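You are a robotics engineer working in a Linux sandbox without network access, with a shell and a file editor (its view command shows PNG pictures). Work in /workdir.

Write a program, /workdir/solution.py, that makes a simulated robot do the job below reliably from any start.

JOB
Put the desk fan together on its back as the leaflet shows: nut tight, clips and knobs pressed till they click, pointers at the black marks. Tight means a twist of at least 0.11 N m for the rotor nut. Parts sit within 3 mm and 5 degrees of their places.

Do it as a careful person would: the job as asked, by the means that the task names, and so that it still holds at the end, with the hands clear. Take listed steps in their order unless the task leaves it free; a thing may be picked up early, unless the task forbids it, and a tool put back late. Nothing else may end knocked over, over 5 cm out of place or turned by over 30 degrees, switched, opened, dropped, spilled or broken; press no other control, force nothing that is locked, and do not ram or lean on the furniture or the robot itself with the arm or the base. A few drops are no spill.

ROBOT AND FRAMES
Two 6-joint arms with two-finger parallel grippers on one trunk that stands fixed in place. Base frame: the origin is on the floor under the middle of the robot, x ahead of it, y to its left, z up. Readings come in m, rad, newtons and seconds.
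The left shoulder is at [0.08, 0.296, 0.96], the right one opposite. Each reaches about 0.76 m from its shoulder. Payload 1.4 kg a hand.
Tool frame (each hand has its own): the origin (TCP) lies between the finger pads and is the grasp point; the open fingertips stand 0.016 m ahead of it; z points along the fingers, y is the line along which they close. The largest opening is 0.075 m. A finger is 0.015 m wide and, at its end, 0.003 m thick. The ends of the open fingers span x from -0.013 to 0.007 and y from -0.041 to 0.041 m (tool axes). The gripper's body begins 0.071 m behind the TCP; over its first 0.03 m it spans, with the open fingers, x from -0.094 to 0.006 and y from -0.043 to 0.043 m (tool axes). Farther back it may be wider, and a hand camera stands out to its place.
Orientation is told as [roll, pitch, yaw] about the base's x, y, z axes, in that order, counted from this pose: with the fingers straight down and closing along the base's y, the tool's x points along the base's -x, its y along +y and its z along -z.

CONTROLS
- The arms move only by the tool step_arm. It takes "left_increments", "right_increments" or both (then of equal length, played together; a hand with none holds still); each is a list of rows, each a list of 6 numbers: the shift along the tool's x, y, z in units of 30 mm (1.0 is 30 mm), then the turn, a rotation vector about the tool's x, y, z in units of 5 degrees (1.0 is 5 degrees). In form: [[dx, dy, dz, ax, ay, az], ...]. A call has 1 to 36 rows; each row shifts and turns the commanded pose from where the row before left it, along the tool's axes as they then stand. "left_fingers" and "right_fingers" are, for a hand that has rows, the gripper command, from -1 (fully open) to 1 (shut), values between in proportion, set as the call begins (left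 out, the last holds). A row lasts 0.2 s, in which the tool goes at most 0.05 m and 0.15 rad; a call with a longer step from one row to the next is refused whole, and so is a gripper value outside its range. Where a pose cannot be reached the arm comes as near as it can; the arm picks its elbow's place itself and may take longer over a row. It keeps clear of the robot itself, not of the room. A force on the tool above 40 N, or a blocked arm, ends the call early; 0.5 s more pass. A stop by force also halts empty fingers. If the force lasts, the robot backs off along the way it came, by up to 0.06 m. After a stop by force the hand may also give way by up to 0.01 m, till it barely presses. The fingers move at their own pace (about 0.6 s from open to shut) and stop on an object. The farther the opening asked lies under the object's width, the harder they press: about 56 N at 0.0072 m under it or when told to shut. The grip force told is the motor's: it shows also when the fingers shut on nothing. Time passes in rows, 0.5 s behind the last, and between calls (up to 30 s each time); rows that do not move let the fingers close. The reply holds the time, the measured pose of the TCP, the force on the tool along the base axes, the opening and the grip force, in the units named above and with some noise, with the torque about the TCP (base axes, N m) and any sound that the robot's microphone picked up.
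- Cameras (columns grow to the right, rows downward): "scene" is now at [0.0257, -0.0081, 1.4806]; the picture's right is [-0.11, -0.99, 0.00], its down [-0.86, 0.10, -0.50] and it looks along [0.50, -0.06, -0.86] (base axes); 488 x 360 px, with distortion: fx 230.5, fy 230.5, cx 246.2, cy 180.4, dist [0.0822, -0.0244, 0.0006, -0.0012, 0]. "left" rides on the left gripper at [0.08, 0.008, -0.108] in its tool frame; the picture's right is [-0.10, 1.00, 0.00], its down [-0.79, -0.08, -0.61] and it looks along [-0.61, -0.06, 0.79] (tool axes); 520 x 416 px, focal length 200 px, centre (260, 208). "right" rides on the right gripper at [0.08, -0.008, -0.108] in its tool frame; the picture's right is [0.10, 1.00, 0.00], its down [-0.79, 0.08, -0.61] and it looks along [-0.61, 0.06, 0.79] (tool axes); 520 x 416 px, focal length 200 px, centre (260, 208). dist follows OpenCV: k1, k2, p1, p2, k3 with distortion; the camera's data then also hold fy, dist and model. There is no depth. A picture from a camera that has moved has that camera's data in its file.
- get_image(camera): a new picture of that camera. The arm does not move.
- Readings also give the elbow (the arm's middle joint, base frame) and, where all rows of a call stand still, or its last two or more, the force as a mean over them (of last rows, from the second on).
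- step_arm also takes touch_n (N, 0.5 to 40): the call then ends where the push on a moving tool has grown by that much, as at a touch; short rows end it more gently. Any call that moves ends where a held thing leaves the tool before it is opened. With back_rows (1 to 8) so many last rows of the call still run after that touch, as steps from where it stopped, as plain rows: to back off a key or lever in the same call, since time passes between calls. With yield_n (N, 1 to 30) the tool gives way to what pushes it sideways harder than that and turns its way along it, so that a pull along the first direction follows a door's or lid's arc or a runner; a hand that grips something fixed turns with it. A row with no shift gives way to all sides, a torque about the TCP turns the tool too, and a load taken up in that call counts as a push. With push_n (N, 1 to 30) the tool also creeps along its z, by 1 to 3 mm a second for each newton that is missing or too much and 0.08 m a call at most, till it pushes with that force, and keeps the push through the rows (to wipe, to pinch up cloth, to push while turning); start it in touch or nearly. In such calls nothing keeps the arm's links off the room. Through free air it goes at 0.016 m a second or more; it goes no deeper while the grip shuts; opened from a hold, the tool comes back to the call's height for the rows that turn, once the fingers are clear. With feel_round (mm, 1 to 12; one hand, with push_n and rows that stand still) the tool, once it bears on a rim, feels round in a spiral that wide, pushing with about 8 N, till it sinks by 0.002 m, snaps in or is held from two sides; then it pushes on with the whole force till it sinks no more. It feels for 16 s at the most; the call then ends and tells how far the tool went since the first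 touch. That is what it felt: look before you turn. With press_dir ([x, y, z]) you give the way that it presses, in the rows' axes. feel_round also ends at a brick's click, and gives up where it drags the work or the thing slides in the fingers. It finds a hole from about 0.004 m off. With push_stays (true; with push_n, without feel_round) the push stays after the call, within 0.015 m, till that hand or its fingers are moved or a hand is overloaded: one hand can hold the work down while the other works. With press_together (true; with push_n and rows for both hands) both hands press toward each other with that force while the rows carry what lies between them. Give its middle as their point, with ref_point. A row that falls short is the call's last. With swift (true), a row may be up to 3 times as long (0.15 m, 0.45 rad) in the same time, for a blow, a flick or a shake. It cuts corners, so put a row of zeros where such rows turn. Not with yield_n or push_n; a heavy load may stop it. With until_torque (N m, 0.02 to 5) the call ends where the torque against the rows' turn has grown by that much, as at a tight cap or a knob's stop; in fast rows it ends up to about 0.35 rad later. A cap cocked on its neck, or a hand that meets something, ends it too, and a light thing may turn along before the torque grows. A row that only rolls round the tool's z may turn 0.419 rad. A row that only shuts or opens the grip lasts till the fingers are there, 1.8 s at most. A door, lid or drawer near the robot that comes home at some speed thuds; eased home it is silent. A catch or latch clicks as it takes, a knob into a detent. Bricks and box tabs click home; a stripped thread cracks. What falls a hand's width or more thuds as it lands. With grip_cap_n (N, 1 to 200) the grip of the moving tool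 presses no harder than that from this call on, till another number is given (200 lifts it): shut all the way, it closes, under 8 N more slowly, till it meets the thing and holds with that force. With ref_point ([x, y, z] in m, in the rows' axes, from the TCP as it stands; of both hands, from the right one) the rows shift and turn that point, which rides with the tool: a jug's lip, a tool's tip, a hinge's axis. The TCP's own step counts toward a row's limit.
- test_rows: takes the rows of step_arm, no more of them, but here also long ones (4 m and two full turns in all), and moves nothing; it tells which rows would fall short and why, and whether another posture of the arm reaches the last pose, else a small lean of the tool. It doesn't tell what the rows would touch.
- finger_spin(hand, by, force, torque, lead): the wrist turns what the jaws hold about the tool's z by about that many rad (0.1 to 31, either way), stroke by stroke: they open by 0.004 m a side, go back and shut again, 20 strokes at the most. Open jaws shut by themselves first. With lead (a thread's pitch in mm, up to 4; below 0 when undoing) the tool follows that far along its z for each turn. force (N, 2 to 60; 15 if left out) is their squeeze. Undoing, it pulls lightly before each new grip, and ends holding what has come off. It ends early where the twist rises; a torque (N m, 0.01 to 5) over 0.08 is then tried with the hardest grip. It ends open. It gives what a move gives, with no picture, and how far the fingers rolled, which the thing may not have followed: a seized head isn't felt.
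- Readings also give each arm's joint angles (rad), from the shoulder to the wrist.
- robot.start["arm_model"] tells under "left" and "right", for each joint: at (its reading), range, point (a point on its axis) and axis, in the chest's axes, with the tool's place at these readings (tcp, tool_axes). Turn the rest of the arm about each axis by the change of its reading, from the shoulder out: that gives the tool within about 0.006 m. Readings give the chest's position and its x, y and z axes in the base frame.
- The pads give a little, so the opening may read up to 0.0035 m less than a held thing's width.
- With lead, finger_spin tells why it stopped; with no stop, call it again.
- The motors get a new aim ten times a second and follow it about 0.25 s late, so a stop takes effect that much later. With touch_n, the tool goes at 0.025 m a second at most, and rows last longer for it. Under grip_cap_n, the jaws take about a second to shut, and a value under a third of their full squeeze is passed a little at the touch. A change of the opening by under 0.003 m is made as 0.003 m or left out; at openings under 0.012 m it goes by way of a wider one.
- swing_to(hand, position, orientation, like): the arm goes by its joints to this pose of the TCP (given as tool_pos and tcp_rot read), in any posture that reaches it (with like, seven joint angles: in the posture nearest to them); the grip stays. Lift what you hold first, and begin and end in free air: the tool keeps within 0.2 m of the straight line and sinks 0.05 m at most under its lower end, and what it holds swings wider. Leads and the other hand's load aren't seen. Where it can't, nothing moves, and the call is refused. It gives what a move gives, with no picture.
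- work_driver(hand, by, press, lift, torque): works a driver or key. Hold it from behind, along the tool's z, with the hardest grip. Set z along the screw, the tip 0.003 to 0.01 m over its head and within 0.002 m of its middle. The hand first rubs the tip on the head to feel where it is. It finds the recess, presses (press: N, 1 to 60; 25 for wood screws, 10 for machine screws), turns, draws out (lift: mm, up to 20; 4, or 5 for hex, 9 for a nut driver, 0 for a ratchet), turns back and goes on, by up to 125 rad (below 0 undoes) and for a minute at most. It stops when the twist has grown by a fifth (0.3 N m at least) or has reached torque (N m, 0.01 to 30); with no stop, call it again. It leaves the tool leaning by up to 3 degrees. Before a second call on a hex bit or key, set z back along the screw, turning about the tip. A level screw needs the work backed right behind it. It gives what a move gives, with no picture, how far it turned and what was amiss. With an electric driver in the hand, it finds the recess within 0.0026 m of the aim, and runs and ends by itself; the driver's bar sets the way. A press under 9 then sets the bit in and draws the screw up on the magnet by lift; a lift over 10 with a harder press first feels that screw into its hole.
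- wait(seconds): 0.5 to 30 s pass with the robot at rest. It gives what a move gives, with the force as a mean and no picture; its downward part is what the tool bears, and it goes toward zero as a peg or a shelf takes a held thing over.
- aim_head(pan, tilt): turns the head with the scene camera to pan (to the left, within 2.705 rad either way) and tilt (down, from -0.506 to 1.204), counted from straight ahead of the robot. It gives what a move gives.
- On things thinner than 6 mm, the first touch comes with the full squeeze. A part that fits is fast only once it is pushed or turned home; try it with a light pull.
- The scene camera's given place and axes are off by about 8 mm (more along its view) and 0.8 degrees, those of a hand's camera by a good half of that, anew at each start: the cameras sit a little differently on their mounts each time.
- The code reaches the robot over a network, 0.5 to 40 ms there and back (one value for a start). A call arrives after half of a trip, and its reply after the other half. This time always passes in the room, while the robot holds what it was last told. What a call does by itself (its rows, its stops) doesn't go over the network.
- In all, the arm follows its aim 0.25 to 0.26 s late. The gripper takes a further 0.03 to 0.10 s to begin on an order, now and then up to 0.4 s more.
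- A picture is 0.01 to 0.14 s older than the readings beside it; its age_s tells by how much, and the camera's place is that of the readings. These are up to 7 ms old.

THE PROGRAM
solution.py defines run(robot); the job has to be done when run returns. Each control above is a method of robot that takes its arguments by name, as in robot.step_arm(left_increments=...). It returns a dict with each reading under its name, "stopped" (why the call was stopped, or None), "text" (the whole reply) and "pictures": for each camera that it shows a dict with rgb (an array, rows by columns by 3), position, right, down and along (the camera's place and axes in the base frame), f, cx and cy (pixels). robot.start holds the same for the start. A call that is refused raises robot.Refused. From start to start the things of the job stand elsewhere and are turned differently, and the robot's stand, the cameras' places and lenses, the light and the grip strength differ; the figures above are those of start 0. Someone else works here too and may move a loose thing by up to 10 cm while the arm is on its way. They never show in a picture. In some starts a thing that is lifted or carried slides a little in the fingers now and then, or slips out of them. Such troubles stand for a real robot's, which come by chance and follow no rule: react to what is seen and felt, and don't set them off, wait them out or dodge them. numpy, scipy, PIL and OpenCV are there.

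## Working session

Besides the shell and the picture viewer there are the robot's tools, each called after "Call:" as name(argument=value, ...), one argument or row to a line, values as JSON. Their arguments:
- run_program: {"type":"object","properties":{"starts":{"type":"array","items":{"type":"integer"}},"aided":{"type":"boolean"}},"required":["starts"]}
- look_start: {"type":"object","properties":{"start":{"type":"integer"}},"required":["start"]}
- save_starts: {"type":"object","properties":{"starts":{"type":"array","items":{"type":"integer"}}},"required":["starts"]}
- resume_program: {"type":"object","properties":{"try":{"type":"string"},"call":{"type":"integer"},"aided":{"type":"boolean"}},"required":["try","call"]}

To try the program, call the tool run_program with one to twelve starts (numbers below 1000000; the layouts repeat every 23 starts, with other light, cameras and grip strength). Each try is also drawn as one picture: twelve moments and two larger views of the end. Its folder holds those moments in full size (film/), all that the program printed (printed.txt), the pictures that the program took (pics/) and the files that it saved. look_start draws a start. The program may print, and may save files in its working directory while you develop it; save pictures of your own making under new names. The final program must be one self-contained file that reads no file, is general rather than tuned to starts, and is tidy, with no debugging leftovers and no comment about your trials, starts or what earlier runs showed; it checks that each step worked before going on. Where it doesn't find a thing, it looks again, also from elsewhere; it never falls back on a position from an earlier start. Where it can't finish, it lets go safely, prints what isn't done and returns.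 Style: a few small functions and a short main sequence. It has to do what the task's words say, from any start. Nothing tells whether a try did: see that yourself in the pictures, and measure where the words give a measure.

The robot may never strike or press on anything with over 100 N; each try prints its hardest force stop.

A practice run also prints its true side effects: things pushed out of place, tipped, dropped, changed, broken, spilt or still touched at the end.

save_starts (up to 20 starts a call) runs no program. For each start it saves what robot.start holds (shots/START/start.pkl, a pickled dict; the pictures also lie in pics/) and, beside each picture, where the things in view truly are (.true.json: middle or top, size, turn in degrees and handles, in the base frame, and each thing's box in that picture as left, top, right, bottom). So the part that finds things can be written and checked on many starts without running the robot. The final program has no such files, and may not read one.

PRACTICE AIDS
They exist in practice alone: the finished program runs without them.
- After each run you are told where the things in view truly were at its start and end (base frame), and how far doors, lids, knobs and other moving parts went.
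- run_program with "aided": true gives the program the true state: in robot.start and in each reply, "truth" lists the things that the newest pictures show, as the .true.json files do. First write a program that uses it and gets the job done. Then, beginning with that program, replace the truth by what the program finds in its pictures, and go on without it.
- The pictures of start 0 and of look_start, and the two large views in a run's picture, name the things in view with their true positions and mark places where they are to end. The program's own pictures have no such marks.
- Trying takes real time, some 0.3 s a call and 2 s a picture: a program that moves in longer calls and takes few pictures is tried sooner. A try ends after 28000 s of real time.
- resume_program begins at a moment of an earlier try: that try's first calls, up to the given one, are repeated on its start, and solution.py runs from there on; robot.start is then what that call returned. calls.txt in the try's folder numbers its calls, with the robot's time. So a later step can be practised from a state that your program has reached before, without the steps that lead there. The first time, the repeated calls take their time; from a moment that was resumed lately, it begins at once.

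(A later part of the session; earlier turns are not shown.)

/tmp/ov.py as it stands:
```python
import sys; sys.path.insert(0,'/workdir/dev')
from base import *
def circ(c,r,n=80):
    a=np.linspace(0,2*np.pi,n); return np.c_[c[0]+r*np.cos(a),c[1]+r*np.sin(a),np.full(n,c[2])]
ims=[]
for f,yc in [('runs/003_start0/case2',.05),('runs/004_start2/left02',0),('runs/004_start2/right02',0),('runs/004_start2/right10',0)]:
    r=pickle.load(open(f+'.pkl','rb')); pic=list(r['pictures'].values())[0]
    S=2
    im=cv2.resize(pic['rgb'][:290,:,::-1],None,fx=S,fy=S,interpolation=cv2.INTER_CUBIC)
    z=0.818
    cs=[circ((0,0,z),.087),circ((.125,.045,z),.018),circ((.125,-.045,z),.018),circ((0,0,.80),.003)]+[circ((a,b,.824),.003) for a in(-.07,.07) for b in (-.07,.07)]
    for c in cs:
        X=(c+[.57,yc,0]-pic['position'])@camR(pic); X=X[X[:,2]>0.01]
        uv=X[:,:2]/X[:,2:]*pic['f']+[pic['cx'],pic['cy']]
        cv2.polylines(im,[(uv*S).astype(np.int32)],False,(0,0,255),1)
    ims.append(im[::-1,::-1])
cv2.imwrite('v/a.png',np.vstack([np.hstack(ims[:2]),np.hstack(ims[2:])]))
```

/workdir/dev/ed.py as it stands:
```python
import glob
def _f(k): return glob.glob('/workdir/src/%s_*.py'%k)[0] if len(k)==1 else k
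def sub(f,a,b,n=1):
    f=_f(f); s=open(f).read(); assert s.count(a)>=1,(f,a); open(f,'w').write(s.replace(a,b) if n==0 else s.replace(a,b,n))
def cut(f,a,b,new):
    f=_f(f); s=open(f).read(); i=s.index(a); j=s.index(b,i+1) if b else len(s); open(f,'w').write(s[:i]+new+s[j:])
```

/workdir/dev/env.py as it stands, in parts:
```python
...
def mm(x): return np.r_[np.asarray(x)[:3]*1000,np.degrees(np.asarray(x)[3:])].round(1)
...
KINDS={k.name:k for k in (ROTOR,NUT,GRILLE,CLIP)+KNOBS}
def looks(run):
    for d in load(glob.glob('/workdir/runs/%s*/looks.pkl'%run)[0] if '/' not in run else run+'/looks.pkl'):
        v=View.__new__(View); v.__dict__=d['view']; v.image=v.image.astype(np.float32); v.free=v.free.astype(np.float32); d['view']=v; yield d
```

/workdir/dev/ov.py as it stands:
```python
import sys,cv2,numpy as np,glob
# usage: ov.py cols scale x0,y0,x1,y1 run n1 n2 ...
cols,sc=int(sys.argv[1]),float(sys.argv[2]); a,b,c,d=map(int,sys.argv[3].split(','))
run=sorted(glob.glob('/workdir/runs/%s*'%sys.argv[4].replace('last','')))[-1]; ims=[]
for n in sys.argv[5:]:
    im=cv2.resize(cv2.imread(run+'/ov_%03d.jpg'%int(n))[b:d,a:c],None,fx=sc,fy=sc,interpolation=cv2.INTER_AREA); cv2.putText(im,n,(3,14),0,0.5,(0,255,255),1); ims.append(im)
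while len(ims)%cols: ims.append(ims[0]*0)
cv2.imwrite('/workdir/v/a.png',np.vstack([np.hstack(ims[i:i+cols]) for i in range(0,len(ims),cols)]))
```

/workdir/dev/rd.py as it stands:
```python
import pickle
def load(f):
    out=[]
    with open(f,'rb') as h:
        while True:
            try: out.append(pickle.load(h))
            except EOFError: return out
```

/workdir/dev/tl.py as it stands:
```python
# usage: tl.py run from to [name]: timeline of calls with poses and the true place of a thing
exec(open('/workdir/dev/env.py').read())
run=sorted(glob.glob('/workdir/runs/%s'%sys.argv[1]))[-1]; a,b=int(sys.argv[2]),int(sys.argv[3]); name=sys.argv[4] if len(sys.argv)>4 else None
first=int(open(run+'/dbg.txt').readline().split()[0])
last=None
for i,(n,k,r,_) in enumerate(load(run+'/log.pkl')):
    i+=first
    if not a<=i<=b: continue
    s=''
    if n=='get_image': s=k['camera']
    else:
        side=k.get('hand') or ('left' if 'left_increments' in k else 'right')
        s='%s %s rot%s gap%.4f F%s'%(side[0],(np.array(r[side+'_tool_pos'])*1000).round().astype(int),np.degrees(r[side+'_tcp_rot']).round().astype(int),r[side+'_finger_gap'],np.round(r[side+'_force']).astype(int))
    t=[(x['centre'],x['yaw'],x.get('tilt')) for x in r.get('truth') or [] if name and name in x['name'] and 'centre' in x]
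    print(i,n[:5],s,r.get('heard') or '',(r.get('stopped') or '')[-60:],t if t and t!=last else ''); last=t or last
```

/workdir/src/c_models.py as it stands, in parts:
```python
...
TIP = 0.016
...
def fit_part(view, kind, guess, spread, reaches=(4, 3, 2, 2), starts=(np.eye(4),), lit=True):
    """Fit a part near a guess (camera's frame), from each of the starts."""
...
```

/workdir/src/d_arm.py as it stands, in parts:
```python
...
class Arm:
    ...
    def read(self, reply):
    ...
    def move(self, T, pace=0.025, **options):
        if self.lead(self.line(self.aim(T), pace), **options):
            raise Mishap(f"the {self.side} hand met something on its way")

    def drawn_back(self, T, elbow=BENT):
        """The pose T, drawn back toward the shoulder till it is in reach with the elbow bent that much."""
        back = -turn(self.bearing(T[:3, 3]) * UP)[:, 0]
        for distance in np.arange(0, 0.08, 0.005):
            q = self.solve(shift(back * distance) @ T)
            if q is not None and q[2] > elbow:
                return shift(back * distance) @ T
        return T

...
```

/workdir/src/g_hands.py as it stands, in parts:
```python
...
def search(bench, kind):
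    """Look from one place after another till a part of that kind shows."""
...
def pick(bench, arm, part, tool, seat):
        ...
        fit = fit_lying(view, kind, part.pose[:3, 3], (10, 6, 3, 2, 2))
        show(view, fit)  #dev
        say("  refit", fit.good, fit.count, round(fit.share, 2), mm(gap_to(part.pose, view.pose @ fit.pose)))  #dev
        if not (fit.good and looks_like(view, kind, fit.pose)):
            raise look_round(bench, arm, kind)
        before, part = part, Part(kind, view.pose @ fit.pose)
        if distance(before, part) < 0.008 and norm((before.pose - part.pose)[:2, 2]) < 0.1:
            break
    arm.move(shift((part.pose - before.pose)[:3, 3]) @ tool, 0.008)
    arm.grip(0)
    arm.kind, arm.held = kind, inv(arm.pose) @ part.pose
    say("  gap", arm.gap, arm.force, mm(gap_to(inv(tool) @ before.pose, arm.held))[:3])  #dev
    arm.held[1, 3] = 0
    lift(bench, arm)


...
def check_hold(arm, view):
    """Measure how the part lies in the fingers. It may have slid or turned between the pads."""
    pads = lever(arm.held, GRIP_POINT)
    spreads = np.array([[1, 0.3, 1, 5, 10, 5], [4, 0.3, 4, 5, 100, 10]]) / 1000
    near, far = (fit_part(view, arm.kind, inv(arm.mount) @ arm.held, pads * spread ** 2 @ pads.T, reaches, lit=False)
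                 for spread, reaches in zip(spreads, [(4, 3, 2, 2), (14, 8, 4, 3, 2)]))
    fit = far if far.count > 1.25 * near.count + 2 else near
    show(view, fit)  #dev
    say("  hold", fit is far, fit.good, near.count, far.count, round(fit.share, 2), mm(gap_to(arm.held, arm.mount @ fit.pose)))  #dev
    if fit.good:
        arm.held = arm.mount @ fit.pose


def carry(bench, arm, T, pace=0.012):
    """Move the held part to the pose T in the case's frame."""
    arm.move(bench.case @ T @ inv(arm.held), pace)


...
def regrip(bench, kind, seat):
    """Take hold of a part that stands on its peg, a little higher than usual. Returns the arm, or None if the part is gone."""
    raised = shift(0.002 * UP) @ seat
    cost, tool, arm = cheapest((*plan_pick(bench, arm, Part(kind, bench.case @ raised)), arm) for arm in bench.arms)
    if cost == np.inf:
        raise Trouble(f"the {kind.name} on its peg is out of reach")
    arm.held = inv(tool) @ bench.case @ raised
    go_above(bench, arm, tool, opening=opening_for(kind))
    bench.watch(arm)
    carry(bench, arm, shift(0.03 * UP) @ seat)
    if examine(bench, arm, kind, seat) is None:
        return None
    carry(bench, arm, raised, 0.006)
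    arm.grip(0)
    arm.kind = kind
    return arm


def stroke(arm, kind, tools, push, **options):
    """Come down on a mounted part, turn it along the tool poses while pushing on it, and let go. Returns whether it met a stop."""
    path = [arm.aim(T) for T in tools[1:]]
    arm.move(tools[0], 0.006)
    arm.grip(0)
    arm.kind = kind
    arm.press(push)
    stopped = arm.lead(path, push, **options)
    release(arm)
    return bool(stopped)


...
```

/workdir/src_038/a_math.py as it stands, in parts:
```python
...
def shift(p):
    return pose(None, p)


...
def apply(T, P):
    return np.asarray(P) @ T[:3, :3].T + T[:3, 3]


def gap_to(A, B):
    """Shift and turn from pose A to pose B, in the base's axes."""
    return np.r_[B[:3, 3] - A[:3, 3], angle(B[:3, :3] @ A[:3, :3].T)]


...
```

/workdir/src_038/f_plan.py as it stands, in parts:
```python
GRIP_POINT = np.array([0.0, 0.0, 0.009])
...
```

```bash
cd /workdir && awk '/===== nut/,/===== grille/' runs/040_start38/dbg.txt | cut -c1-170; python dev/tl.py 040_start38 200 226 "rotor nut" | cut -c1-170
```

```text
62 ===== nut
65   above 3 1
66 pick nut left 0.37 [547.  189.8 739.6   0.    0.   -0. ] [12. 16.]
68   refit True 50 0.78 [-4.3  1.5  4.7 -0.   0.   0. ]
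70   gap 0.0269 [-0.7 -1.   2. ] [0.1 0.4 0.2]
73   hold False True 29 28 0.97 [ 0.2 -0.  -0.9  0.  -0.1 -0. ]
75   hold False True 30 30 1.0 [ 0.3  0.  -0.5 -0.  -0.   0. ]
77   hover [-4.6 -1.4 10.1]
79   hover [-3.2  0.9  8.8]
81   hover [-2.9  0.8  8.9]
84   gauge True 30 1.0 [-1.1 -0.4 -1.8] [-1.5  0.9  1.8] TRUE [1 6 0] t0 y-121
87   hover [ 2.1  2.3 11.5]
89   hover [ 0.6  0.1 11.4]
92   peck 0 [ 0.3 -0.2 -2.6] [ 4.7 -0.1  6.2] TRUE [ 0 -1 -2] t0 y-121
96 turning left 26 10.0
99   examine True 55 0.86 [ 0.1  0.1  4.2 -0.   0.   0. ] TRUE [ 0 -1  4] t0 y165
109   examine True 59 0.92 [ 0.1  0.1  3.5 -0.   0.  -3.9] TRUE [0 0 4] t0 y-6
119   examine True 59 0.91 [ 0.2  0.1  3.  -0.   0.  -2.2] TRUE [0 0 3] t0 y-178
129   examine True 60 0.94 [ 0.1  0.1  2.6 -0.   0.   1.5] TRUE [0 0 3] t0 y10
139   examine True 58 0.91 [ 0.1  0.   2.1 -0.   0.  -3.4] TRUE [0 0 2] t0 y-162
149   examine True 60 0.94 [ 0.1  0.   1.8 -0.   0.   2.8] TRUE [0 0 2] t0 y28
159   examine True 59 0.92 [ 0.1  0.   1.2 -0.   0.  -3.3] TRUE [0 0 1] t0 y-144
169   examine True 61 0.95 [ 0.2  0.1  0.6 -0.   0.   0.2] TRUE [0 0 1] t0 y46
179   examine True 59 0.92 [ 0.2  0.   0.  -0.   0.   3.2] TRUE [0 0 1] t0 y-127
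189   examine True 56 0.88 [ 0.1  0.1 -0.3 -0.   0.  -0.3] TRUE [0 0 0] t0 y61
199   examine True 58 0.91 [ 0.1  0.1 -0.8 -0.   0.   3.8] TRUE [0 0 0] t0 y-108
209   examine True 60 0.94 [ 0.1  0.1 -1.4 -0.   0.  -1. ] TRUE [ 0  0 -1] t0 y80
212 MISHAP the nut isn't in the fingers
216 turning left 26 10.0
219   examine True 62 0.97 [ 0.1  0.  -1.1 -0.   0.   2.9] TRUE [ 0  0 -1] t0 y79
222 MISHAP the nut isn't in the fingers
226 turning left 26 10.0
229   examine True 59 0.92 [ 0.1  0.  -1.2 -0.   0.   4.9] TRUE [ 0  0 -1] t0 y80
239   examine True 60 0.94 [ 0.1  0.  -1.6 -0.   0.   3.1] TRUE [ 0  0 -1] t0 y-91
243 STOPPED stopped in row 3 (left hand): the torque grew by the amount asked; the commanded pose is now the measured one
250   examine True 61 0.95 [ 0.1  0.  -1.7  0.   0.  -4. ] TRUE [ 0 -1 -1] t0 y-108
260   examine True 58 0.91 [ 0.1 -0.  -1.6  0.   0.   2.9] TRUE [ 0  0 -1] t0 y-119
264 STOPPED stopped in row 3 (left hand): the torque grew by the amount asked; the commanded pose is now the measured one
271   examine True 61 0.95 [ 0.1 -0.  -1.6  0.   0.   4.1] TRUE [ 0  0 -1] t0 y-122
281   examine True 60 0.94 [ 0.1  0.1 -1.6 -0.   0.   2.9] TRUE [ 0 -1 -1] t0 y-121
281 ===== grille
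200 step_ l [479  46 822] rot[  1 -10  58] gap0.0432 F[-5  2  0]   [([0.478, 0.044, 0.803], 162.0, 0)]
201 step_ l [479  45 822] rot[  1 -10  58] gap0.0262 F[1 0 2]   
202 step_ l [478  44 820] rot[  2 -10  57] gap0.0262 F[-1  1 14]   
203 step_ l [478  53 819] rot[  -3   -9 -113] gap0.0262 F[ 2 -2 16]   [([0.478, 0.044, 0.802], -10.0, 0)]
204 step_ l [478  51 822] rot[  -3   -9 -113] gap0.0262 F[-8  5 -2]   [([0.478, 0.043, 0.802], -10.0, 0)]
205 step_ l [479  50 825] rot[  -3   -9 -113] gap0.0432 F[-2  1  0]   
206 step_ l [478  50 855] rot[  -3   -9 -113] gap0.0432 F[-6  4 -2]   
207 step_ l [476  46 843] rot[  0  -8 -32] gap0.0432 F[ 9 -6  0]   
208 step_ l [477  45 844] rot[  2 -10  57] gap0.0432 F[10 -6  0]   
209 get_i left   
210 step_ l [480  45 824] rot[  1 -10  58] gap0.0432 F[ 3 -2  1]   
211 step_ l [481  44 826] rot[  1 -10  58] gap0.0000 F[-4  2  1]   [([0.479, 0.043, 0.802], -11.0, 0)]
212 step_ l [478  43 824] rot[  1 -10  57] gap0.0000 F[-5  3 11]   
213 step_ l [477  42 827] rot[  1 -10  57] gap0.0000 F[2 0 0]   
214 step_ l [477  42 826] rot[  1 -10  57] gap0.0444 F[ 0  0 -1]   
215 step_ l [468  48 881] rot[  3 -10  57] gap0.0444 F[ 2  0 -2]   
216 get_i left   
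217 step_ l [476  45 843] rot[  0  -8 -32] gap0.0444 F[ 4 -3  1]   
218 step_ l [476  44 840] rot[  2 -10  57] gap0.0444 F[-5  2 -1]   
219 get_i left   
220 step_ l [480  44 823] rot[  1 -10  58] gap0.0444 F[-1 -1  0]   
221 step_ l [480  43 828] rot[  1 -10  58] gap0.0000 F[ 1 -1  1]   [([0.481, 0.043, 0.802], -10.0, 0)]
222 step_ l [478  42 824] rot[  1 -10  58] gap0.0000 F[-1  2 12]   
223 step_ l [477  41 827] rot[  1 -10  58] gap0.0000 F[-4  2  0]   
224 step_ l [478  40 829] rot[  1 -10  57] gap0.0444 F[ 3 -1  0]   
225 step_ l [473  42 880] rot[  2 -10  57] gap0.0444 F[ 1  0 -2]   
226 get_i left   
```

```bash
cd /workdir && cat runs/0[34]*/dbg.txt | grep -o "STOPPED.*\|HEARD.*\|MISHAP.*" | sed 's/row [0-9]*/row N/; s/[0-9.]* N/x N/' | cut -c1-140 | sort | uniq -c | sort -rn; grep "hold True" runs/03[2378]*/dbg.txt runs/040*/dbg.txt | cut -c1-150
```

```text
    250 HEARD snap
     43 STOPPED stopped in rowx N (right hand): the torque grew by the amount asked; the commanded pose is now the measured one
     39 STOPPED stopped in rowx N (left hand): the torque grew by the amount asked; the commanded pose is now the measured one
     32 MISHAP the clip isn't where it was
     30 STOPPED stopped in rowx N (right hand): the arm was blocked; the commanded pose is now the measured one
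     16 STOPPED stopped in rowx N (left hand): the arm was blocked; the commanded pose is now the measured one
      7 MISHAP the clip has to be taken another way
      7 MISHAP the clip doesn't go on
      6 MISHAP the rotor isn't where it was
      6 MISHAP the nut isn't in the fingers
      6 MISHAP the grille isn't where it was
      5 MISHAP the right hand met something on its way
      5 MISHAP the nut isn't where it was
      4 MISHAP the case isn't where it was
      3 MISHAP the left hand can't reach [ 0.469 -0.002  0.888]
      2 STOPPED stopped in rowx N (right hand): the force on the tool passed its limit at 40 N (the readings are from after the stop); the commanded
      2 MISHAP the left hand can't reach [ 0.469 -0.001  0.888]
      2 MISHAP the blue knob isn't where it was
      1 STOPPED stopped in rowx N (right hand): the force on the tool passed its limit at 42 N (the readings are from after the stop); the commanded
      1 STOPPED stopped in rowx N (right hand): the force on the tool passed its limit at 41 N (the readings are from after the stop); the commanded
      1 STOPPED stopped in rowx N (right hand): the arm was blocked (hand on something outside); the commanded pose is now the measured one
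      1 STOPPED stopped in rowx N (left hand): the arm was blocked (hand on something outside); the commanded pose is now the measured one
      1 MISHAP the right hand can't reach [ 0.495 -0.063  0.815]
      1 MISHAP the orange knob isn't where it was
      1 MISHAP the left hand can't reach [0.468 0.    0.887]
      1 MISHAP the left hand can't reach [ 0.468 -0.     0.888]
      1 MISHAP the clip doesn't click
      1 MISHAP the blue knob doesn't click
      1 HEARD pop
runs/032_start3/dbg.txt:380   hold True True 19 37 1.0 [-2.8  0.5  5.2 -0.   0.3  0.3]
runs/033_start12/dbg.txt:304   hold True True 65 97 0.76 [-2.4  0.1  0.9 -0.1  0.1 -0.2]
runs/033_start9/dbg.txt:69   hold True True 18 27 0.93 [ 0.9 -0.  -2.8 -0.  -1.2  0. ]
runs/037_start10/dbg.txt:499   hold True True 18 32 1.0 [-1.6  0.1  4.5 -0.   1.4  0. ]
runs/037_start14/dbg.txt:59   hold True True 35 59 0.55 [-1.5  0.3  0.8  0.1  0.1  1.7]
runs/037_start16/dbg.txt:59   hold True True 41 65 0.6 [-1.7  0.3  0.2  0.1 -0.1  1.4]
runs/038_start10/dbg.txt:451   hold True True 16 32 0.97 [-2.7 -0.1  4.7  0.   1.1 -0. ]
runs/038_start30/dbg.txt:466   hold True True 16 26 0.93 [ 2.1 -0.1 -3.   0.  -2.7  0. ]
runs/040_start34/dbg.txt:48   hold True False 12 33 0.31 [-3.7  0.1  0.3 -0.  -1.7  0.5]
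runs/040_start34/dbg.txt:50   hold True False 15 31 0.29 [-4.2  0.2  3.1 -0.1 -3.6  0.7]
runs/040_start34/dbg.txt:87   hold True True 7 31 0.94 [-3.4 -0.1  0.1  0.  -2.3 -0. ]
runs/040_start34/dbg.txt:463   hold True True 5 28 1.0 [-2.8 -0.1 -1.4  0.  -0.5 -0. ]
runs/040_start40/dbg.txt:48   hold True True 27 48 0.44 [ 3.5 -0.  -4.2  0.   4.5 -0.1]
```

```bash
cd /workdir && grep -l "HEARD pop" runs/*/dbg.txt; grep -l "passed its limit" runs/*/dbg.txt; grep -c "was blocked" runs/038*/dbg.txt runs/040*/dbg.txt | grep -v ":0"; awk '/===== rotor/,/turning/' runs/040_start34/dbg.txt | cut -c1-170; python dev/tl.py 040_start34 42 52 "fan rotor" | cut -c1-170;  python dev/tl.py 040_start34 82 90 "rotor nut" | cut -c1-170; python dev/ov.py 4 0.4 400,300,1160,1060 040_start34 48 50 87 463
```

```text
runs/037_start14/dbg.txt
runs/037_start14/dbg.txt
runs/038_start23/dbg.txt:2
runs/038_start24/dbg.txt:1
runs/038_start26/dbg.txt:1
runs/038_start27/dbg.txt:1
runs/038_start29/dbg.txt:1
runs/038_start31/dbg.txt:31
21 ===== rotor
21 drag right 7 7 [ -91.5    0.    62.  -119.7  119.7   15. ]
36  case [ 0.7 -0.9  0.4  0.   0.   0.5]
40   above 1 1
41 pick rotor left 1.72 [657.2 170.9 746.9   0.    0.   54.3] [-12.  36.]
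43   refit True 103 0.73 [ 1.3  0.2  0.3 -0.2 -0.1  0. ]
45   gap 0.0334 [-2.4  0.7  1.7] [-0.  -0.2  0.5]
48   hold True False 12 33 0.31 [-3.7  0.1  0.3 -0.  -1.7  0.5]
50   hold True False 15 31 0.29 [-4.2  0.2  3.1 -0.1 -3.6  0.7]
52   hover [-1.9  1.6  9.7]
54   hover [-1.9  1.6  9.4]
56   hover [-3.1  3.5  6.2]
59   peck 0 [ -3.2   2.4 -10.8] [-4.   3.4  3.1] TRUE [ -2  -2 -10] t1 y-6
66   examine True 79 0.56 [-0.4  0.3  0.8 -0.3 -0.1 -5.8] TRUE [-1 -4  0] t0 y-6
66 ===== nut
69   above 2 1
70 pick nut left 0.92 [548.1 102.4 741.7   0.    0.    0. ] [ 0. 24.]
72   refit False 6 0.09 [-0.6 -0.9 -0.1 -0.   0.  -0. ]
74 MISHAP the nut isn't where it was
79   above 1 1
80 pick nut left 1.43 [633.5 116.2 741.5   0.    0.   -0. ] [ 0. 32.]
82   refit True 56 0.86 [-1.3  0.5  2.   0.   0.1  0. ]
84   gap 0.0264 [ 2.9 -0.1  2.3] [ 2.1  1.4 -0.8]
87   hold True True 7 31 0.94 [-3.4 -0.1  0.1  0.  -2.3 -0. ]
89   hold False True 25 30 0.76 [ 0.3 -0.1 -0.6  0.  -0.2 -0. ]
91   hover [-3.9 -1.2 10.6]
93   hover [-2.3  2.   9.4]
95   hover [-2.7  2.3  9.2]
98   gauge True 28 0.85 [-0.7  0.9 -1.3] [-1.8  1.1  1.3] TRUE [0 8 0] t2 y-107
101   hover [ 0.2  4.  11.6]
103   hover [-1.7  2.4  9.6]
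105   hover [-1.8  2.2  9.4]
108   peck 0 [ 0.7 -0.6 -2.8] [ 4.1 -4.2  6.8] TRUE [ 0  0 -2] t0 y-106
109 STOPPED stopped in row 8 (left hand): the torque grew by the amount asked; the commanded pose is now the measured one
113 turning right 26 10.0
42 step_ l [643 170 798] rot[ -1 -34 -25] gap0.0491 F[-9  3  1]   [([0.649, 0.161, 0.76], -90.0, 0)]
43 get_i left   
44 step_ l [644 170 771] rot[ -1 -34 -25] gap0.0491 F[1 0 1]   [([0.649, 0.162, 0.761], -91.0, 3)]
45 step_ l [646 170 772] rot[ -1 -35 -25] gap0.0334 F[-2  1  2]   [([0.651, 0.162, 0.76], -95.0, 0)]
46 step_ l [635 173 868] rot[ -1 -34 -25] gap0.0334 F[-6  1 -3]   [([0.638, 0.164, 0.855], -95.0, 2)]
47 step_ l [482 -47 877] rot[  0 -34 -26] gap0.0332 F[-6  6  0]   [([0.485, -0.058, 0.864], -96.0, 1)]
48 get_i left   
49 step_ l [483 -48 852] rot[  0 -34 -26] gap0.0332 F[ 4 -3  1]   [([0.486, -0.059, 0.839], -96.0, 1)]
50 get_i left   [([0.486, -0.059, 0.838], -96.0, 1)]
51 step_ l [483 -48 839] rot[  0 -34 -26] gap0.0332 F[0 0 1]   [([0.486, -0.059, 0.825], -96.0, 1)]
52 get_i left   
82 get_i left   [([0.621, 0.111, 0.755], 178.0, 0)]
83 step_ l [621 115 762] rot[ -1 -30 -19] gap0.0431 F[-2  1  2]   
84 step_ l [622 114 762] rot[ -1 -31 -19] gap0.0264 F[3 0 2]   [([0.622, 0.111, 0.755], 178.0, 0)]
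85 step_ l [612 118 871] rot[ -1 -30 -19] gap0.0264 F[ 8 -2 -1]   [([0.611, 0.114, 0.863], 178.0, 1)]
86 step_ l [485 -42 876] rot[ -1 -30 -34] gap0.0264 F[ 2  0 -1]   [([0.483, -0.047, 0.868], 163.0, 0)]
87 get_i left   
88 step_ l [485 -45 844] rot[ -1 -29 -34] gap0.0264 F[-4  5  0]   [([0.484, -0.048, 0.837], 163.0, 2)]
89 get_i left   
90 step_ l [486 -42 830] rot[ -1 -29 -34] gap0.0264 F[-2  2  2]   [([0.483, -0.048, 0.822], 163.0, 2)]
```

View /workdir/v/a.png

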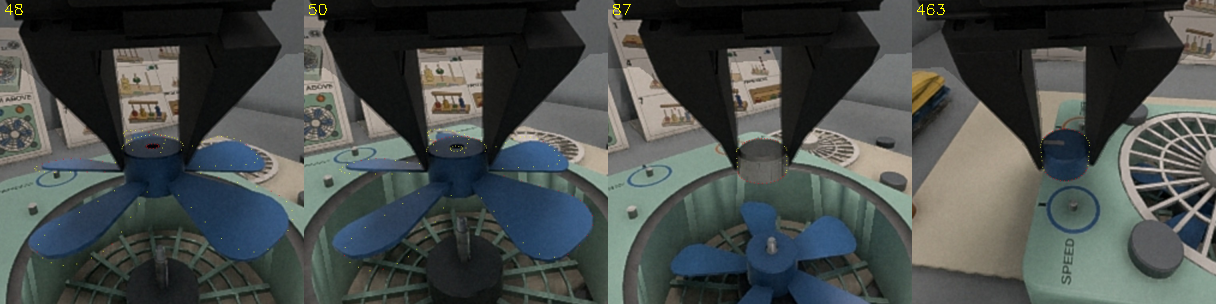

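```bash
cd /workdir && grep -B2 "isn't in the fingers" runs/*/dbg.txt | cut -c1-150; grep -B6 -A6 "HEARD pop" runs/037_start14/dbg.txt | cut -c1-170
```

```text
runs/033_start9/dbg.txt-99   examine True 60 0.94 [ 0.1  0.1  3.9 -0.   0.  -5.2] TRUE [0 0 4] t0 y169
runs/033_start9/dbg.txt-109   examine True 53 0.83 [ 0.   0.1  3.5 -0.   0.  -4.8] TRUE [0 0 4] t0 y-4
runs/033_start9/dbg.txt:112 MISHAP the nut isn't in the fingers
--
runs/037_start10/dbg.txt-110   examine True 57 0.88 [ 0.1  0.1  3.6 -0.   0.  -4.7] TRUE [0 0 4] t0 y39
runs/037_start10/dbg.txt-120   examine True 63 0.97 [ 0.1  0.   3.3 -0.   0.   3.2] TRUE [0 0 4] t0 y-120
runs/037_start10/dbg.txt:123 MISHAP the nut isn't in the fingers
--
runs/037_start5/dbg.txt-166   examine True 57 0.89 [ 0.   0.   1.4 -0.   0.   5.4] TRUE [0 0 2] t0 y-6
runs/037_start5/dbg.txt-176   examine True 60 0.94 [-0.   0.1  1.  -0.   0.  -3. ] TRUE [0 0 1] t0 y-166
runs/037_start5/dbg.txt:179 MISHAP the nut isn't in the fingers
--
runs/038_start25/dbg.txt-109   examine True 59 0.92 [ 0.1  0.   3.5 -0.   0.  -6.8] TRUE [0 0 4] t0 y20
runs/038_start25/dbg.txt-119   examine True 62 0.97 [ 0.1  0.   3.1 -0.   0.  -5. ] TRUE [0 0 3] t0 y-139
runs/038_start25/dbg.txt:122 MISHAP the nut isn't in the fingers
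--
runs/040_start38/dbg.txt-199   examine True 58 0.91 [ 0.1  0.1 -0.8 -0.   0.   3.8] TRUE [0 0 0] t0 y-108
runs/040_start38/dbg.txt-209   examine True 60 0.94 [ 0.1  0.1 -1.4 -0.   0.  -1. ] TRUE [ 0  0 -1] t0 y80
runs/040_start38/dbg.txt:212 MISHAP the nut isn't in the fingers
runs/040_start38/dbg.txt-216 turning left 26 10.0
runs/040_start38/dbg.txt-219   examine True 62 0.97 [ 0.1  0.  -1.1 -0.   0.   2.9] TRUE [ 0  0 -1] t0 y79
runs/040_start38/dbg.txt:222 MISHAP the nut isn't in the fingers
369 MISHAP the right hand met something on its way
373   hold False True 26 26 0.87 [ 0.4 -0.1 -0.4  0.  -0.1 -0. ]
375 STOPPED stopped in row 23 (right hand): the force on the tool passed its limit at 41 N (the readings are from after the stop); the commanded pose is now the measured 
376 MISHAP the right hand met something on its way
380   hold False True 29 29 0.97 [-0.1 -0.   0.3 -0.   0.1  0. ]
382 STOPPED stopped in row 22 (right hand): the force on the tool passed its limit at 40 N (the readings are from after the stop); the commanded pose is now the measured 
382 HEARD pop
383 MISHAP the right hand met something on its way
386   hold False True 23 30 0.77 [-0.1  0.   0.8  0.   0.1  0. ]
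387 STOPPED stopped in row 6 (right hand): the force on the tool passed its limit at 40 N (the readings are from after the stop); the commanded pose is now the measured o
388 MISHAP the right hand met something on its way
391   hold False False 10 13 0.33 [-0.2  0.  -0.3 -0.  -0.   0. ]
411 GAVE UP the case isn't to be seen
```

```bash
cd /workdir && python dev/tl.py 033_start9 100 113 "rotor nut" | cut -c1-130; python dev/tl.py 037_start10 118 124 "rotor nut" | cut -c1-130;  python dev/tl.py 038_start25 108 123 "rotor nut" | cut -c1-130;  python dev/tl.py 037_start5 167 180 "rotor nut" | cut -c1-130
```

```text
100 step_ l [482 -12 818] rot[ -3 -15  51] gap0.0428 F[2 0 1]   [([0.485, -0.003, 0.807], 77.0, 0)]
101 step_ l [482 -13 818] rot[ -3 -16  51] gap0.0262 F[ 5 -5  2]   
102 step_ l [480 -12 814] rot[ -2 -16  50] gap0.0262 F[-4  5 12]   
103 step_ l [486  -5 814] rot[   3  -18 -123] gap0.0262 F[-5  3 12]   [([0.485, -0.003, 0.807], -95.0, 0)]
104 step_ l [487  -7 817] rot[   3  -18 -123] gap0.0262 F[-5  4  0]   [([0.485, -0.003, 0.807], -96.0, 0)]
105 step_ l [487  -6 817] rot[   3  -18 -123] gap0.0432 F[ 2 -2  1]   
106 step_ l [486  -6 846] rot[   3  -18 -123] gap0.0432 F[-6  4 -1]   
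107 step_ l [482  -6 845] rot[ -2 -20 -40] gap0.0432 F[ 6 -3  0]   
108 step_ l [483 -11 847] rot[ -3 -15  50] gap0.0432 F[1 0 0]   
109 get_i left   
110 step_ l [482 -12 814] rot[ -2 -15  50] gap0.0432 F[ 5 -3  0]   
111 step_ l [482 -12 813] rot[ -2 -15  50] gap0.0327 F[1 1 0]   [([0.484, -0.002, 0.807], -96.0, 0)]
112 step_ l [482 -11 808] rot[ -2 -15  50] gap0.0327 F[ 3 -3 14]   
113 step_ l [482 -12 812] rot[ -2 -16  50] gap0.0327 F[-8  6  0]   
118 step_ l [474  -4 844] rot[  3 -25 -42] gap0.0425 F[ 4 -1  0]   [([0.476, 0.002, 0.807], 145.0, 0)]
119 step_ l [474 -10 848] rot[ -1 -26  41] gap0.0425 F[-5  5 -1]   
120 get_i left   
121 step_ l [469  -9 814] rot[  0 -26  41] gap0.0425 F[ 1 -1  0]   
122 step_ l [470 -10 817] rot[ -1 -26  41] gap0.0330 F[ 5 -4  0]   [([0.474, 0.004, 0.807], 145.0, 0)]
123 step_ l [466 -11 812] rot[ -1 -26  41] gap0.0330 F[ 5 -5 14]   
124 step_ l [469  -9 814] rot[ -1 -26  41] gap0.0330 F[-3  3  2]   
108 step_ l [479 -12 846] rot[ -4 -21  49] gap0.0429 F[-5  5 -1]   [([0.48, -0.005, 0.807], -72.0, 0)]
109 get_i left   
110 step_ l [476 -11 816] rot[ -4 -21  49] gap0.0429 F[ 3 -2  2]   
111 step_ l [477 -12 816] rot[ -4 -21  50] gap0.0264 F[0 1 1]   [([0.479, -0.004, 0.807], -72.0, 0)]
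112 step_ l [475 -12 813] rot[ -3 -21  49] gap0.0265 F[-5  4 11]   
113 step_ l [476   1 814] rot[  -1  -25 -110] gap0.0264 F[-6  3 13]   [([0.479, -0.004, 0.806], 129.0, 0)]
114 step_ l [477   0 817] rot[  -1  -26 -110] gap0.0264 F[-7  3  1]   
115 step_ l [477   0 818] rot[  -1  -26 -110] gap0.0424 F[-4  2  1]   
116 step_ l [476   1 844] rot[  -1  -26 -110] gap0.0424 F[-2  1 -2]   
117 step_ l [474  -5 846] rot[ -5 -25 -34] gap0.0424 F[ 6 -4  0]   
118 step_ l [479 -12 847] rot[ -4 -21  50] gap0.0424 F[-8  7 -1]   
119 get_i left   
120 step_ l [474 -10 810] rot[ -3 -21  50] gap0.0425 F[1 2 1]   
121 step_ l [475 -11 811] rot[ -4 -21  50] gap0.0330 F[0 0 1]   [([0.479, -0.002, 0.806], 129.0, 0)]
122 step_ l [474 -11 807] rot[ -3 -21  50] gap0.0330 F[ 3 -3 14]   
123 step_ l [475 -10 810] rot[ -3 -21  50] gap0.0330 F[-7  7  0]   
167 step_ l [481 -17 818] rot[ -4 -29  47] gap0.0426 F[-2  1  1]   [([0.486, -0.004, 0.805], -98.0, 0)]
168 step_ l [481 -17 818] rot[ -5 -29  47] gap0.0269 F[0 0 2]   
169 step_ l [480 -16 814] rot[ -4 -29  47] gap0.0269 F[ 4 -5 15]   
170 step_ l [486  -5 815] rot[   2  -32 -114] gap0.0269 F[-5  1 12]   [([0.486, -0.004, 0.804], 103.0, 0)]
171 step_ l [487  -7 819] rot[   2  -33 -114] gap0.0269 F[ 1 -1  2]   [([0.486, -0.004, 0.804], 102.0, 0)]
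172 step_ l [487  -7 819] rot[   2  -33 -115] gap0.0428 F[-1 -1  0]   
173 step_ l [487  -8 850] rot[   2  -33 -115] gap0.0428 F[ 5 -2 -1]   
174 step_ l [482  -9 848] rot[ -2 -34 -37] gap0.0428 F[ 4 -3  0]   
175 step_ l [483 -18 847] rot[ -5 -29  47] gap0.0428 F[1 0 0]   
176 get_i left   
177 step_ l [479 -14 809] rot[ -3 -29  46] gap0.0428 F[ 1 -2  0]   
178 step_ l [480 -15 812] rot[ -4 -29  47] gap0.0331 F[0 0 0]   [([0.485, -0.002, 0.804], 102.0, 0)]
179 step_ l [478 -15 805] rot[ -3 -29  46] gap0.0331 F[ 3 -4 15]   
180 step_ l [480 -14 808] rot[ -3 -29  46] gap0.0331 F[-4  3  3]   
```

```bash
cd /workdir && cat > /tmp/desc.py <<'EOF'
exec(open('/workdir/dev/env.py').read())
import types
for run in sorted(glob.glob('/workdir/runs/040*'))+['/workdir/runs/037_start5','/workdir/runs/038_start25']:
    lines=[l.split() for l in open(run+'/dbg.txt')]
    a=[int(w[0]) for w in lines if w[1]=='turning'][0]; b=[int(w[0]) for w in lines if w[1:3]==['=====','grille']][0]
    L=[(n,k,{x:y for x,y in r.items() if x!='pictures'}) for n,k,r,_ in load(run+'/log.pkl')]
    rob=types.SimpleNamespace(start=L[0][2]); out=[]
    for d in looks(run):
        if not a<d['n']<b-2: continue
        arm=Arm(rob,d['side']); arm.offset,arm.play=d['offset'],d['play']
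        if L[d['n']+2][0]!='step_arm': continue
        arm.read(L[d['n']+1][2]); tip=apply(inv(d['case'])@arm.pose,[0.006,0,TIP]); g=apply(inv(d['case'])@arm.pose,GRIP_POINT)
        gap=L[d['n']+2][2][d['side']+'_finger_gap']
        out.append('%.0f%s'%((tip[2]-0.052)*1000,'' if 0.025<gap<0.028 else '!'))
    print(run[-7:],d['side'],[w[2:] for w in lines if w[1]=='turning'][0],' '.join(out))
EOF
python /tmp/desc.py
```

```text
start33 left ['left', '24', '38.0'] -2 -1 1 -4 -2 3 -4 -2 -4 -4 -5 -3 -5 0 -1 1
start34 left ['right', '26', '10.0'] -0 -0 -2 1 2 3 3 2 0 0 -0 -0 3 -0 -0 3
start35 left ['right', '26', '10.0'] 1 1 0 -1 1 2 0 3 1 -4 2 -0 3 2
start36 left ['right', '26', '3.0000000000000004'] -0 1 1 -1 -2 0 -0 -2 -1 -2 -2 -2 -1 2 -4 -4
start37 left ['right', '26', '10.0'] 0 1 0 1 1 -1 -0 -3 -2 -0 -4 -3 -2 -4 -4 -4
start38 left ['left', '26', '10.0'] -2 2 1 1 3 1 2 2 -0 6 5 7! 26! 7! 24! 4 2 1 -0 3
start39 left ['right', '26', '10.0'] -0 -1 -1 -2 -0 -0 -1 -1 -0 -3 1 -1 0 2
start40 left ['right', '26', '10.0'] 1 3 1 1 2 -1 1 0 2 0 -0 3 -1 -2 -4 1
start41 left ['left', '26', '10.0'] 0 1 -2 -1 -0 2 -1 1 4 3 2 3 -0 1 1 2
start42 left ['right', '26', '10.0'] 2 -0 1 -2 -0 1 2 -2 3 2 3 4 5 0
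start46 left ['left', '26', '10.0'] 3 2 3 3 4 3 2 2 2 2 3 3 2 1 1 -3
start47 left ['right', '26', '10.0'] 1 1 1 -3 0 -1 -3 -1 -3 -2 -5 -1 -5 -3 -3
_start5 left ['left', '24', '31.0'] -3 -5 -5 -2 -2 -2 -2 -12! 25! -4 -6 1 1 -1 -3 -1 -0 2 0 2
start25 left ['left', '24', '24.000000000000004'] -1 -3 -9! 24! -2 -6 -2 -6 -2 2 -1 -2 -1 1 1 -4 -4
```

```bash
cd /workdir && cat > /tmp/edit3.py <<'EOF'
exec(open('/workdir/dev/ed.py').read())
sub('d','''    def drawn_back(''','''    def settle(self, T):
        """Move slowly to the pose T, and again if friction has left the tool beside it."""
        for _ in range(3):
            self.move(T, 0.007)
            say("   settle", mm(gap_to(T, self.pose))[:3])  #dev
            if norm(gap_to(T, self.pose)[:3]) < 0.003:
                return

    def drawn_back(''')
sub('g','arm.move(shift((part.pose - before.pose)[:3, 3]) @ tool, 0.008)','arm.settle(shift((part.pose - before.pose)[:3, 3]) @ tool)')
sub('g','arm.move(tools[0], 0.006)','arm.settle(tools[0])')
sub('g','    carry(bench, arm, raised, 0.006)\n','    arm.settle(bench.case @ raised @ inv(arm.held))\n')
sub('g','''    near, far = (fit_part(view, arm.kind, inv(arm.mount) @ arm.held, pads * spread ** 2 @ pads.T, reaches, lit=False)''','''    spin = np.diag([0, 0, 0, 0, 0, 0.04 * bool(arm.kind.period)]) ** 2
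    near, far = (fit_part(view, arm.kind, inv(arm.mount) @ arm.held, pads * spread ** 2 @ pads.T + spin, reaches, lit=False)''')
EOF
python /tmp/edit3.py; cat > /tmp/hold.py <<'EOF'
exec(open('/workdir/dev/env.py').read())
import types
def say(*a): print(*a)
for run in ['040_start34','040_start40','040_start33','040_start35']:
    k=0
    for d in looks(run):
        if d['kind'] in('rotor','grille') and d['tool'][2,3]>0.865:
            arm=types.SimpleNamespace(held=d['held'],kind=KINDS[d['kind']],mount=d['mount']); print(run,d['n'],d['kind'],end=' '); check_hold(arm,d['view'])
EOF
python /tmp/hold.py; grep -h "^48 \|^44 " runs/040_start3[345]/dbg.txt runs/040_start40/dbg.txt
```

```text
040_start34 48 rotor   hold True True 11 80 0.7 [-2.7  0.   0.6  3.3 -0.2  4.8]
040_start34 323 grille   hold False True 104 107 0.79 [ 1.3 -0.1 -0.6  0.1  0.2  0. ]
040_start40 48 rotor   hold False True 61 78 0.54 [ 0.7  0.1  0.3 -2.3  0.4 -3.9]
040_start40 292 grille   hold False True 110 109 0.83 [ 0.2  0.   0.2 -0.1  0.4  0. ]
040_start33 44 rotor   hold False True 71 76 0.62 [-0.5  0.1  0.2  0.4  0.1  0.5]
040_start33 306 grille   hold False True 105 106 0.8 [ 0.2 -0.1  0.1 -0.  -0.1  0.3]
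040_start35 49 rotor   hold False True 66 64 0.59 [ 0.5 -0.1  1.   0.1  0.1 -0.1]
040_start35 277 grille   hold False True 97 97 0.76 [ 0.5 -0.  -0.3  0.1  0.4  0.1]
44   hold False True 75 76 0.66 [-0.9  0.2  0.7  0.   0.   0.3]
48   hover [-2.7  2.5 10.1]
48   hold True False 12 33 0.31 [-3.7  0.1  0.3 -0.  -1.7  0.5]
48   hold True True 27 48 0.44 [ 3.5 -0.  -4.2  0.   4.5 -0.1]
```

```bash
cd /workdir && python - <<'EOF'
import glob,re,numpy as np
n=0
for run in sorted(glob.glob('runs/03[2378]*')+glob.glob('runs/040*')):
    kind=None;out=[]
    for l in open(run+'/dbg.txt'):
        w=l.split()
        if w[1]=='pick': kind=w[2]; k=0
        if w[1]=='hold':
            v=np.array(re.search(r'\[(.*)\]',l).group(1).split(),float); n+=1; k+=1
            if np.linalg.norm(v[:3])>2.2: out.append('%s %s#%d %s %s'%(w[0],kind,k,w[3][0],v[[0,2,4]]))
    if out: print(run[5:],' | '.join(out))
print(n)
EOF
```

```text
032_start3 380 clip#3 T [-2.8  5.2  0.3]
033_start12 304 grille#1 T [-2.4  0.9  0.1]
033_start9 69 nut#1 T [ 0.9 -2.8 -1.2]
037_start10 499 clip#1 T [-1.6  4.5  1.4]
038_start10 451 clip#1 T [-2.7  4.7  1.1]
038_start30 466 blue#1 T [ 2.1 -3.  -2.7]
040_start34 48 rotor#1 F [-3.7  0.3 -1.7] | 50 rotor#2 F [-4.2  3.1 -3.6] | 87 nut#1 T [-3.4  0.1 -2.3] | 463 blue#1 T [-2.8 -1.4 -0.5]
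040_start40 48 rotor#1 T [ 3.5 -4.2  4.5]
040_start41 290 grille#1 T [ 3.  -0.4  0.7]
793
```

View /workdir/runs/040_start46/film.png

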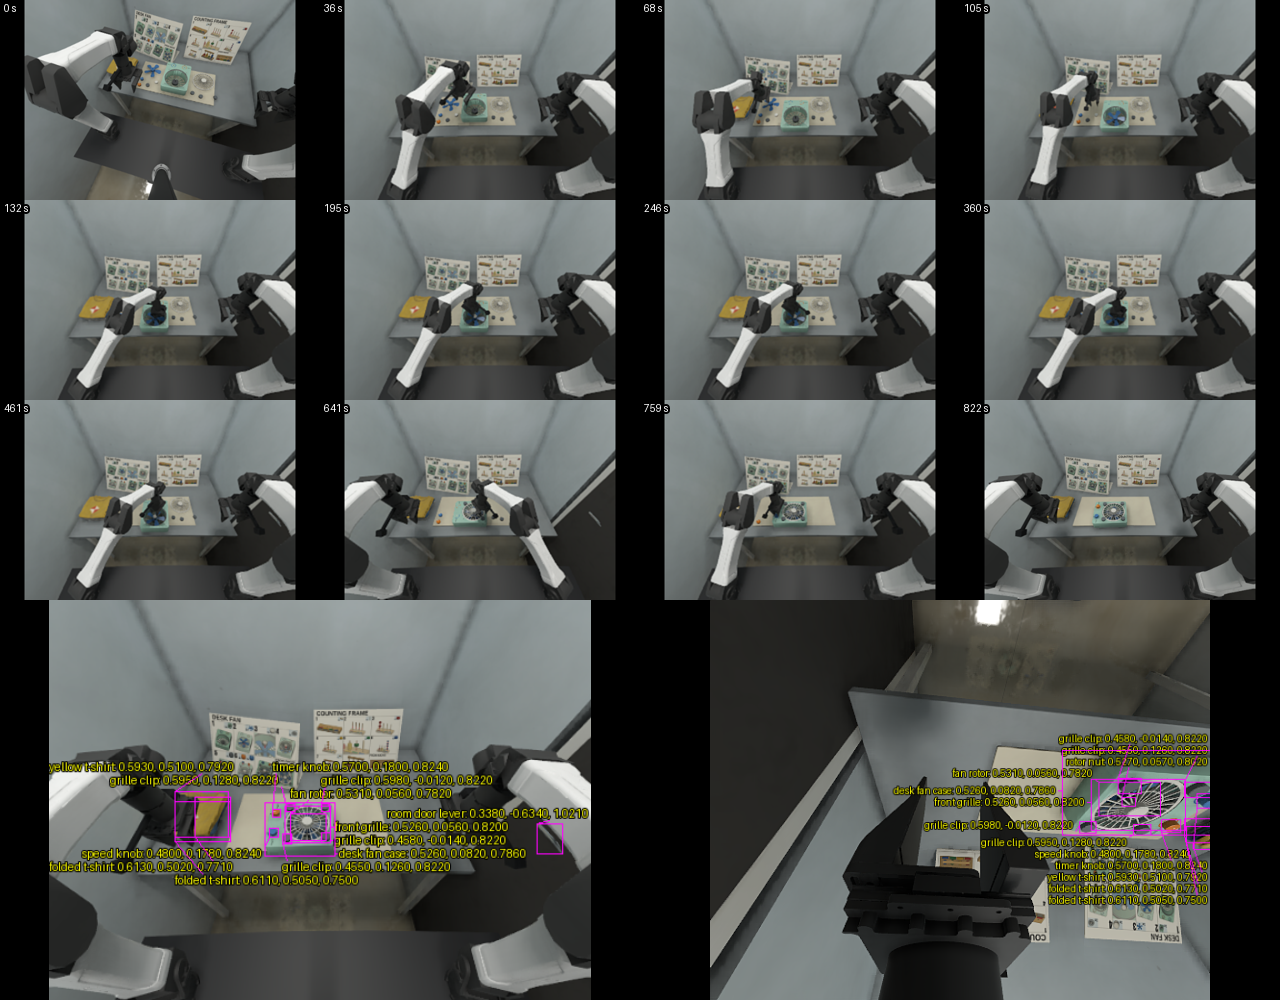

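```bash
cd /workdir && awk '/===== nut/,/===== grille/' runs/040_start40/dbg.txt | grep -v "hover\|hold" | cut -c1-130; python dev/tl.py 040_start40 232 268 "r" | python -c "
import sys
for l in sys.stdin: print(l[:75].rstrip())"; python - <<'EOF'
exec(open('/workdir/dev/env.py').read())
for i,(n,k,r,_) in enumerate(load('/workdir/runs/040_start40/log.pkl')):
    if 228<i<268 and n=='step_arm':
        t={x['name']:x for x in r.get('truth') or []}
        print(i,r['right_moment'],[(t[a]['yaw']) for a in ('rotor nut','fan rotor','desk fan case') if a in t],t.get('rotor nut',{}).get('centre'))
print(t['rotor nut'])
EOF
```

```text
62 ===== nut
65   above 2 1
66 pick nut left 0.99 [540.9 107.5 741.5   0.    0.   -0. ] [-48.  24.]
68   refit True 55 0.86 [-2.3  2.8  4.6  0.1 -0.   0. ]
70   gap 0.0261 [ 1.8 -0.2  3.7] [-1.2 -0.7 -0.1]
84   gauge True 23 0.77 [ 2.1 -1.8 -1.7] [-1.7  1.5  1.7] TRUE [5 5 0] t1 y-58
94   peck 0 [ 0.4 -0.3 -2.7] [-1.4  1.2  5. ] TRUE [ 0  0 -2] t0 y-58
98 turning right 26 10.0
105   examine True 61 0.94 [-0.1  0.1  4.  -0.  -0.  -1.7] TRUE [1 0 4] t0 y-103
115   examine True 59 0.92 [-0.1  0.1  3.5 -0.  -0.   0.3] TRUE [0 0 4] t0 y86
125   examine True 58 0.91 [-0.1  0.1  3.  -0.  -0.   2.8] TRUE [0 0 3] t0 y-85
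135   examine True 57 0.88 [-0.1  0.1  2.6 -0.  -0.  -3.2] TRUE [0 0 3] t0 y103
145   examine True 59 0.92 [-0.1  0.1  2.1 -0.  -0.   1.8] TRUE [0 0 3] t0 y-69
155   examine True 61 0.95 [-0.1  0.   1.6 -0.  -0.   2.5] TRUE [0 0 2] t0 y116
165   examine True 60 0.94 [-0.2  0.1  1.1 -0.  -0.   0.6] TRUE [0 0 2] t0 y-55
175   examine True 60 0.94 [-0.   0.1  0.7 -0.  -0.   2.8] TRUE [0 1 1] t0 y136
185   examine True 62 0.97 [-0.1  0.1  0.1 -0.  -0.  -0.3] TRUE [0 1 1] t0 y-35
195   examine True 61 0.95 [-0.1  0.1 -0.2 -0.  -0.   0.1] TRUE [0 1 0] t0 y154
205   examine True 61 0.95 [-0.2  0.1 -0.7 -0.  -0.  -2.4] TRUE [0 0 0] t0 y-19
215   examine True 60 0.94 [-0.1  0.1 -1.2 -0.  -0.  -2.9] TRUE [ 0  0 -1] t0 y168
225   examine True 62 0.97 [-0.   0.1 -1.6 -0.  -0.   3. ] TRUE [ 0  0 -1] t0 y-2
229 STOPPED stopped in row 7 (right hand): the torque grew by the amount asked; the commanded pose is now the measured one
236   examine True 58 0.91 [ 0.   0.1 -1.7 -0.   0.   4.9] TRUE [ 0  0 -1] t0 y-45
246   examine True 63 0.98 [ 0.1 -0.  -1.7 -0.   0.   4.6] TRUE [ 0 -1 -1] t0 y-56
250 STOPPED stopped in row 3 (right hand): the torque grew by the amount asked; the commanded pose is now the measured one
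257   examine True 62 0.97 [ 0.1  0.  -1.7 -0.   0.  -4.6] TRUE [ 0  0 -1] t0 y-58
267   examine True 60 0.94 [ 0.   0.1 -1.8 -0.   0.   5.9] TRUE [ 0  1 -1] t0 y-59
267 ===== grille
229 [0.04, -0.02, -0.05] [-135.0, -83.0, -90.0] [0.473, -0.052, 0.802]
231 [0.0, 0.07, -0.01] [-135.0, -83.0, -90.0] [0.473, -0.052, 0.802]
232 [-0.01, 0.03, 0.03] [-135.0, -83.0, -90.0] [0.473, -0.052, 0.802]
233 [0.0, -0.04, 0.01] [-135.0, -83.0, -90.0] [0.473, -0.052, 0.802]
234 [0.03, -0.02, 0.03] [-135.0, -83.0, -90.0] [0.473, -0.052, 0.802]
235 [0.06, 0.01, 0.03] [-135.0, -83.0, -90.0] [0.473, -0.052, 0.802]
237 [-0.02, 0.02, -0.03] [-135.0, -83.0, -90.0] [0.473, -0.052, 0.802]
238 [-0.02, -0.05, -0.03] [-135.0, -83.0, -89.0] [0.473, -0.053, 0.802]
239 [0.1, -0.15, -0.04] [-135.0, -83.0, -89.0] [0.473, -0.053, 0.802]
240 [0.09, -0.03, 0.25] [-146.0, -83.0, -89.0] [0.473, -0.053, 0.802]
241 [0.04, -0.01, -0.06] [-146.0, -83.0, -90.0] [0.473, -0.053, 0.802]
242 [0.0, 0.01, -0.01] [-146.0, -83.0, -90.0] [0.473, -0.053, 0.802]
243 [0.03, 0.0, -0.02] [-146.0, -83.0, -90.0] [0.473, -0.053, 0.802]
244 [0.02, -0.04, -0.08] [-146.0, -83.0, -90.0] [0.473, -0.053, 0.802]
245 [-0.05, -0.05, -0.07] [-146.0, -83.0, -90.0] [0.473, -0.053, 0.802]
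247 [-0.04, 0.06, 0.0] [-146.0, -83.0, -90.0] [0.473, -0.053, 0.802]
248 [-0.07, 0.05, -0.05] [-146.0, -83.0, -89.0] [0.473, -0.053, 0.802]
249 [0.18, -0.13, -0.02] [-146.0, -83.0, -89.0] [0.473, -0.053, 0.802]
250 [0.13, 0.05, -0.09] [-148.0, -84.0, -90.0] [0.474, -0.053, 0.802]
252 [0.06, 0.01, 0.02] [-148.0, -84.0, -90.0] [0.474, -0.053, 0.802]
253 [0.02, 0.0, 0.01] [-148.0, -84.0, -90.0] [0.474, -0.053, 0.802]
254 [0.06, -0.04, -0.01] [-148.0, -84.0, -90.0] [0.474, -0.053, 0.802]
255 [0.04, 0.0, 0.01] [-148.0, -84.0, -90.0] [0.474, -0.053, 0.802]
256 [0.05, 0.02, -0.02] [-148.0, -84.0, -90.0] [0.474, -0.053, 0.802]
258 [-0.02, 0.0, -0.02] [-148.0, -84.0, -90.0] [0.474, -0.053, 0.802]
259 [0.05, 0.01, -0.02] [-148.0, -84.0, -90.0] [0.473, -0.053, 0.802]
260 [0.08, 0.03, -0.09] [-148.0, -84.0, -90.0] [0.473, -0.053, 0.802]
261 [0.18, -0.02, 0.28] [-159.0, -94.0, -100.0] [0.472, -0.051, 0.802]
262 [0.07, -0.03, 0.02] [-159.0, -94.0, -100.0] [0.472, -0.051, 0.802]
263 [0.04, 0.03, 0.03] [-159.0, -94.0, -100.0] [0.472, -0.051, 0.802]
264 [0.07, 0.01, 0.01] [-159.0, -94.0, -100.0] [0.472, -0.051, 0.802]
265 [-0.02, -0.07, -0.05] [-159.0, -94.0, -100.0] [0.472, -0.051, 0.802]
266 [-0.02, -0.04, -0.07] [-159.0, -94.0, -100.0] [0.472, -0.051, 0.802]
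{'name': 'rotor nut', 'centre': [0.472, -0.051, 0.802], 'size': [0.028, 0.028, 0.014], 'yaw': -159.0, 'tilt': 0, 'foot_top_z': [0.794, 0.809]}Traceback (most recent call last):
  File "/workdir/dev/tl.py", line 14, in <module>
    t=[(x['centre'],x['yaw'],x.get('tilt')) for x in r.get('truth') or [] if name and name in x['name'] and 'centre' in x]
                    ~^^^^^^^
KeyError: 'yaw'
```

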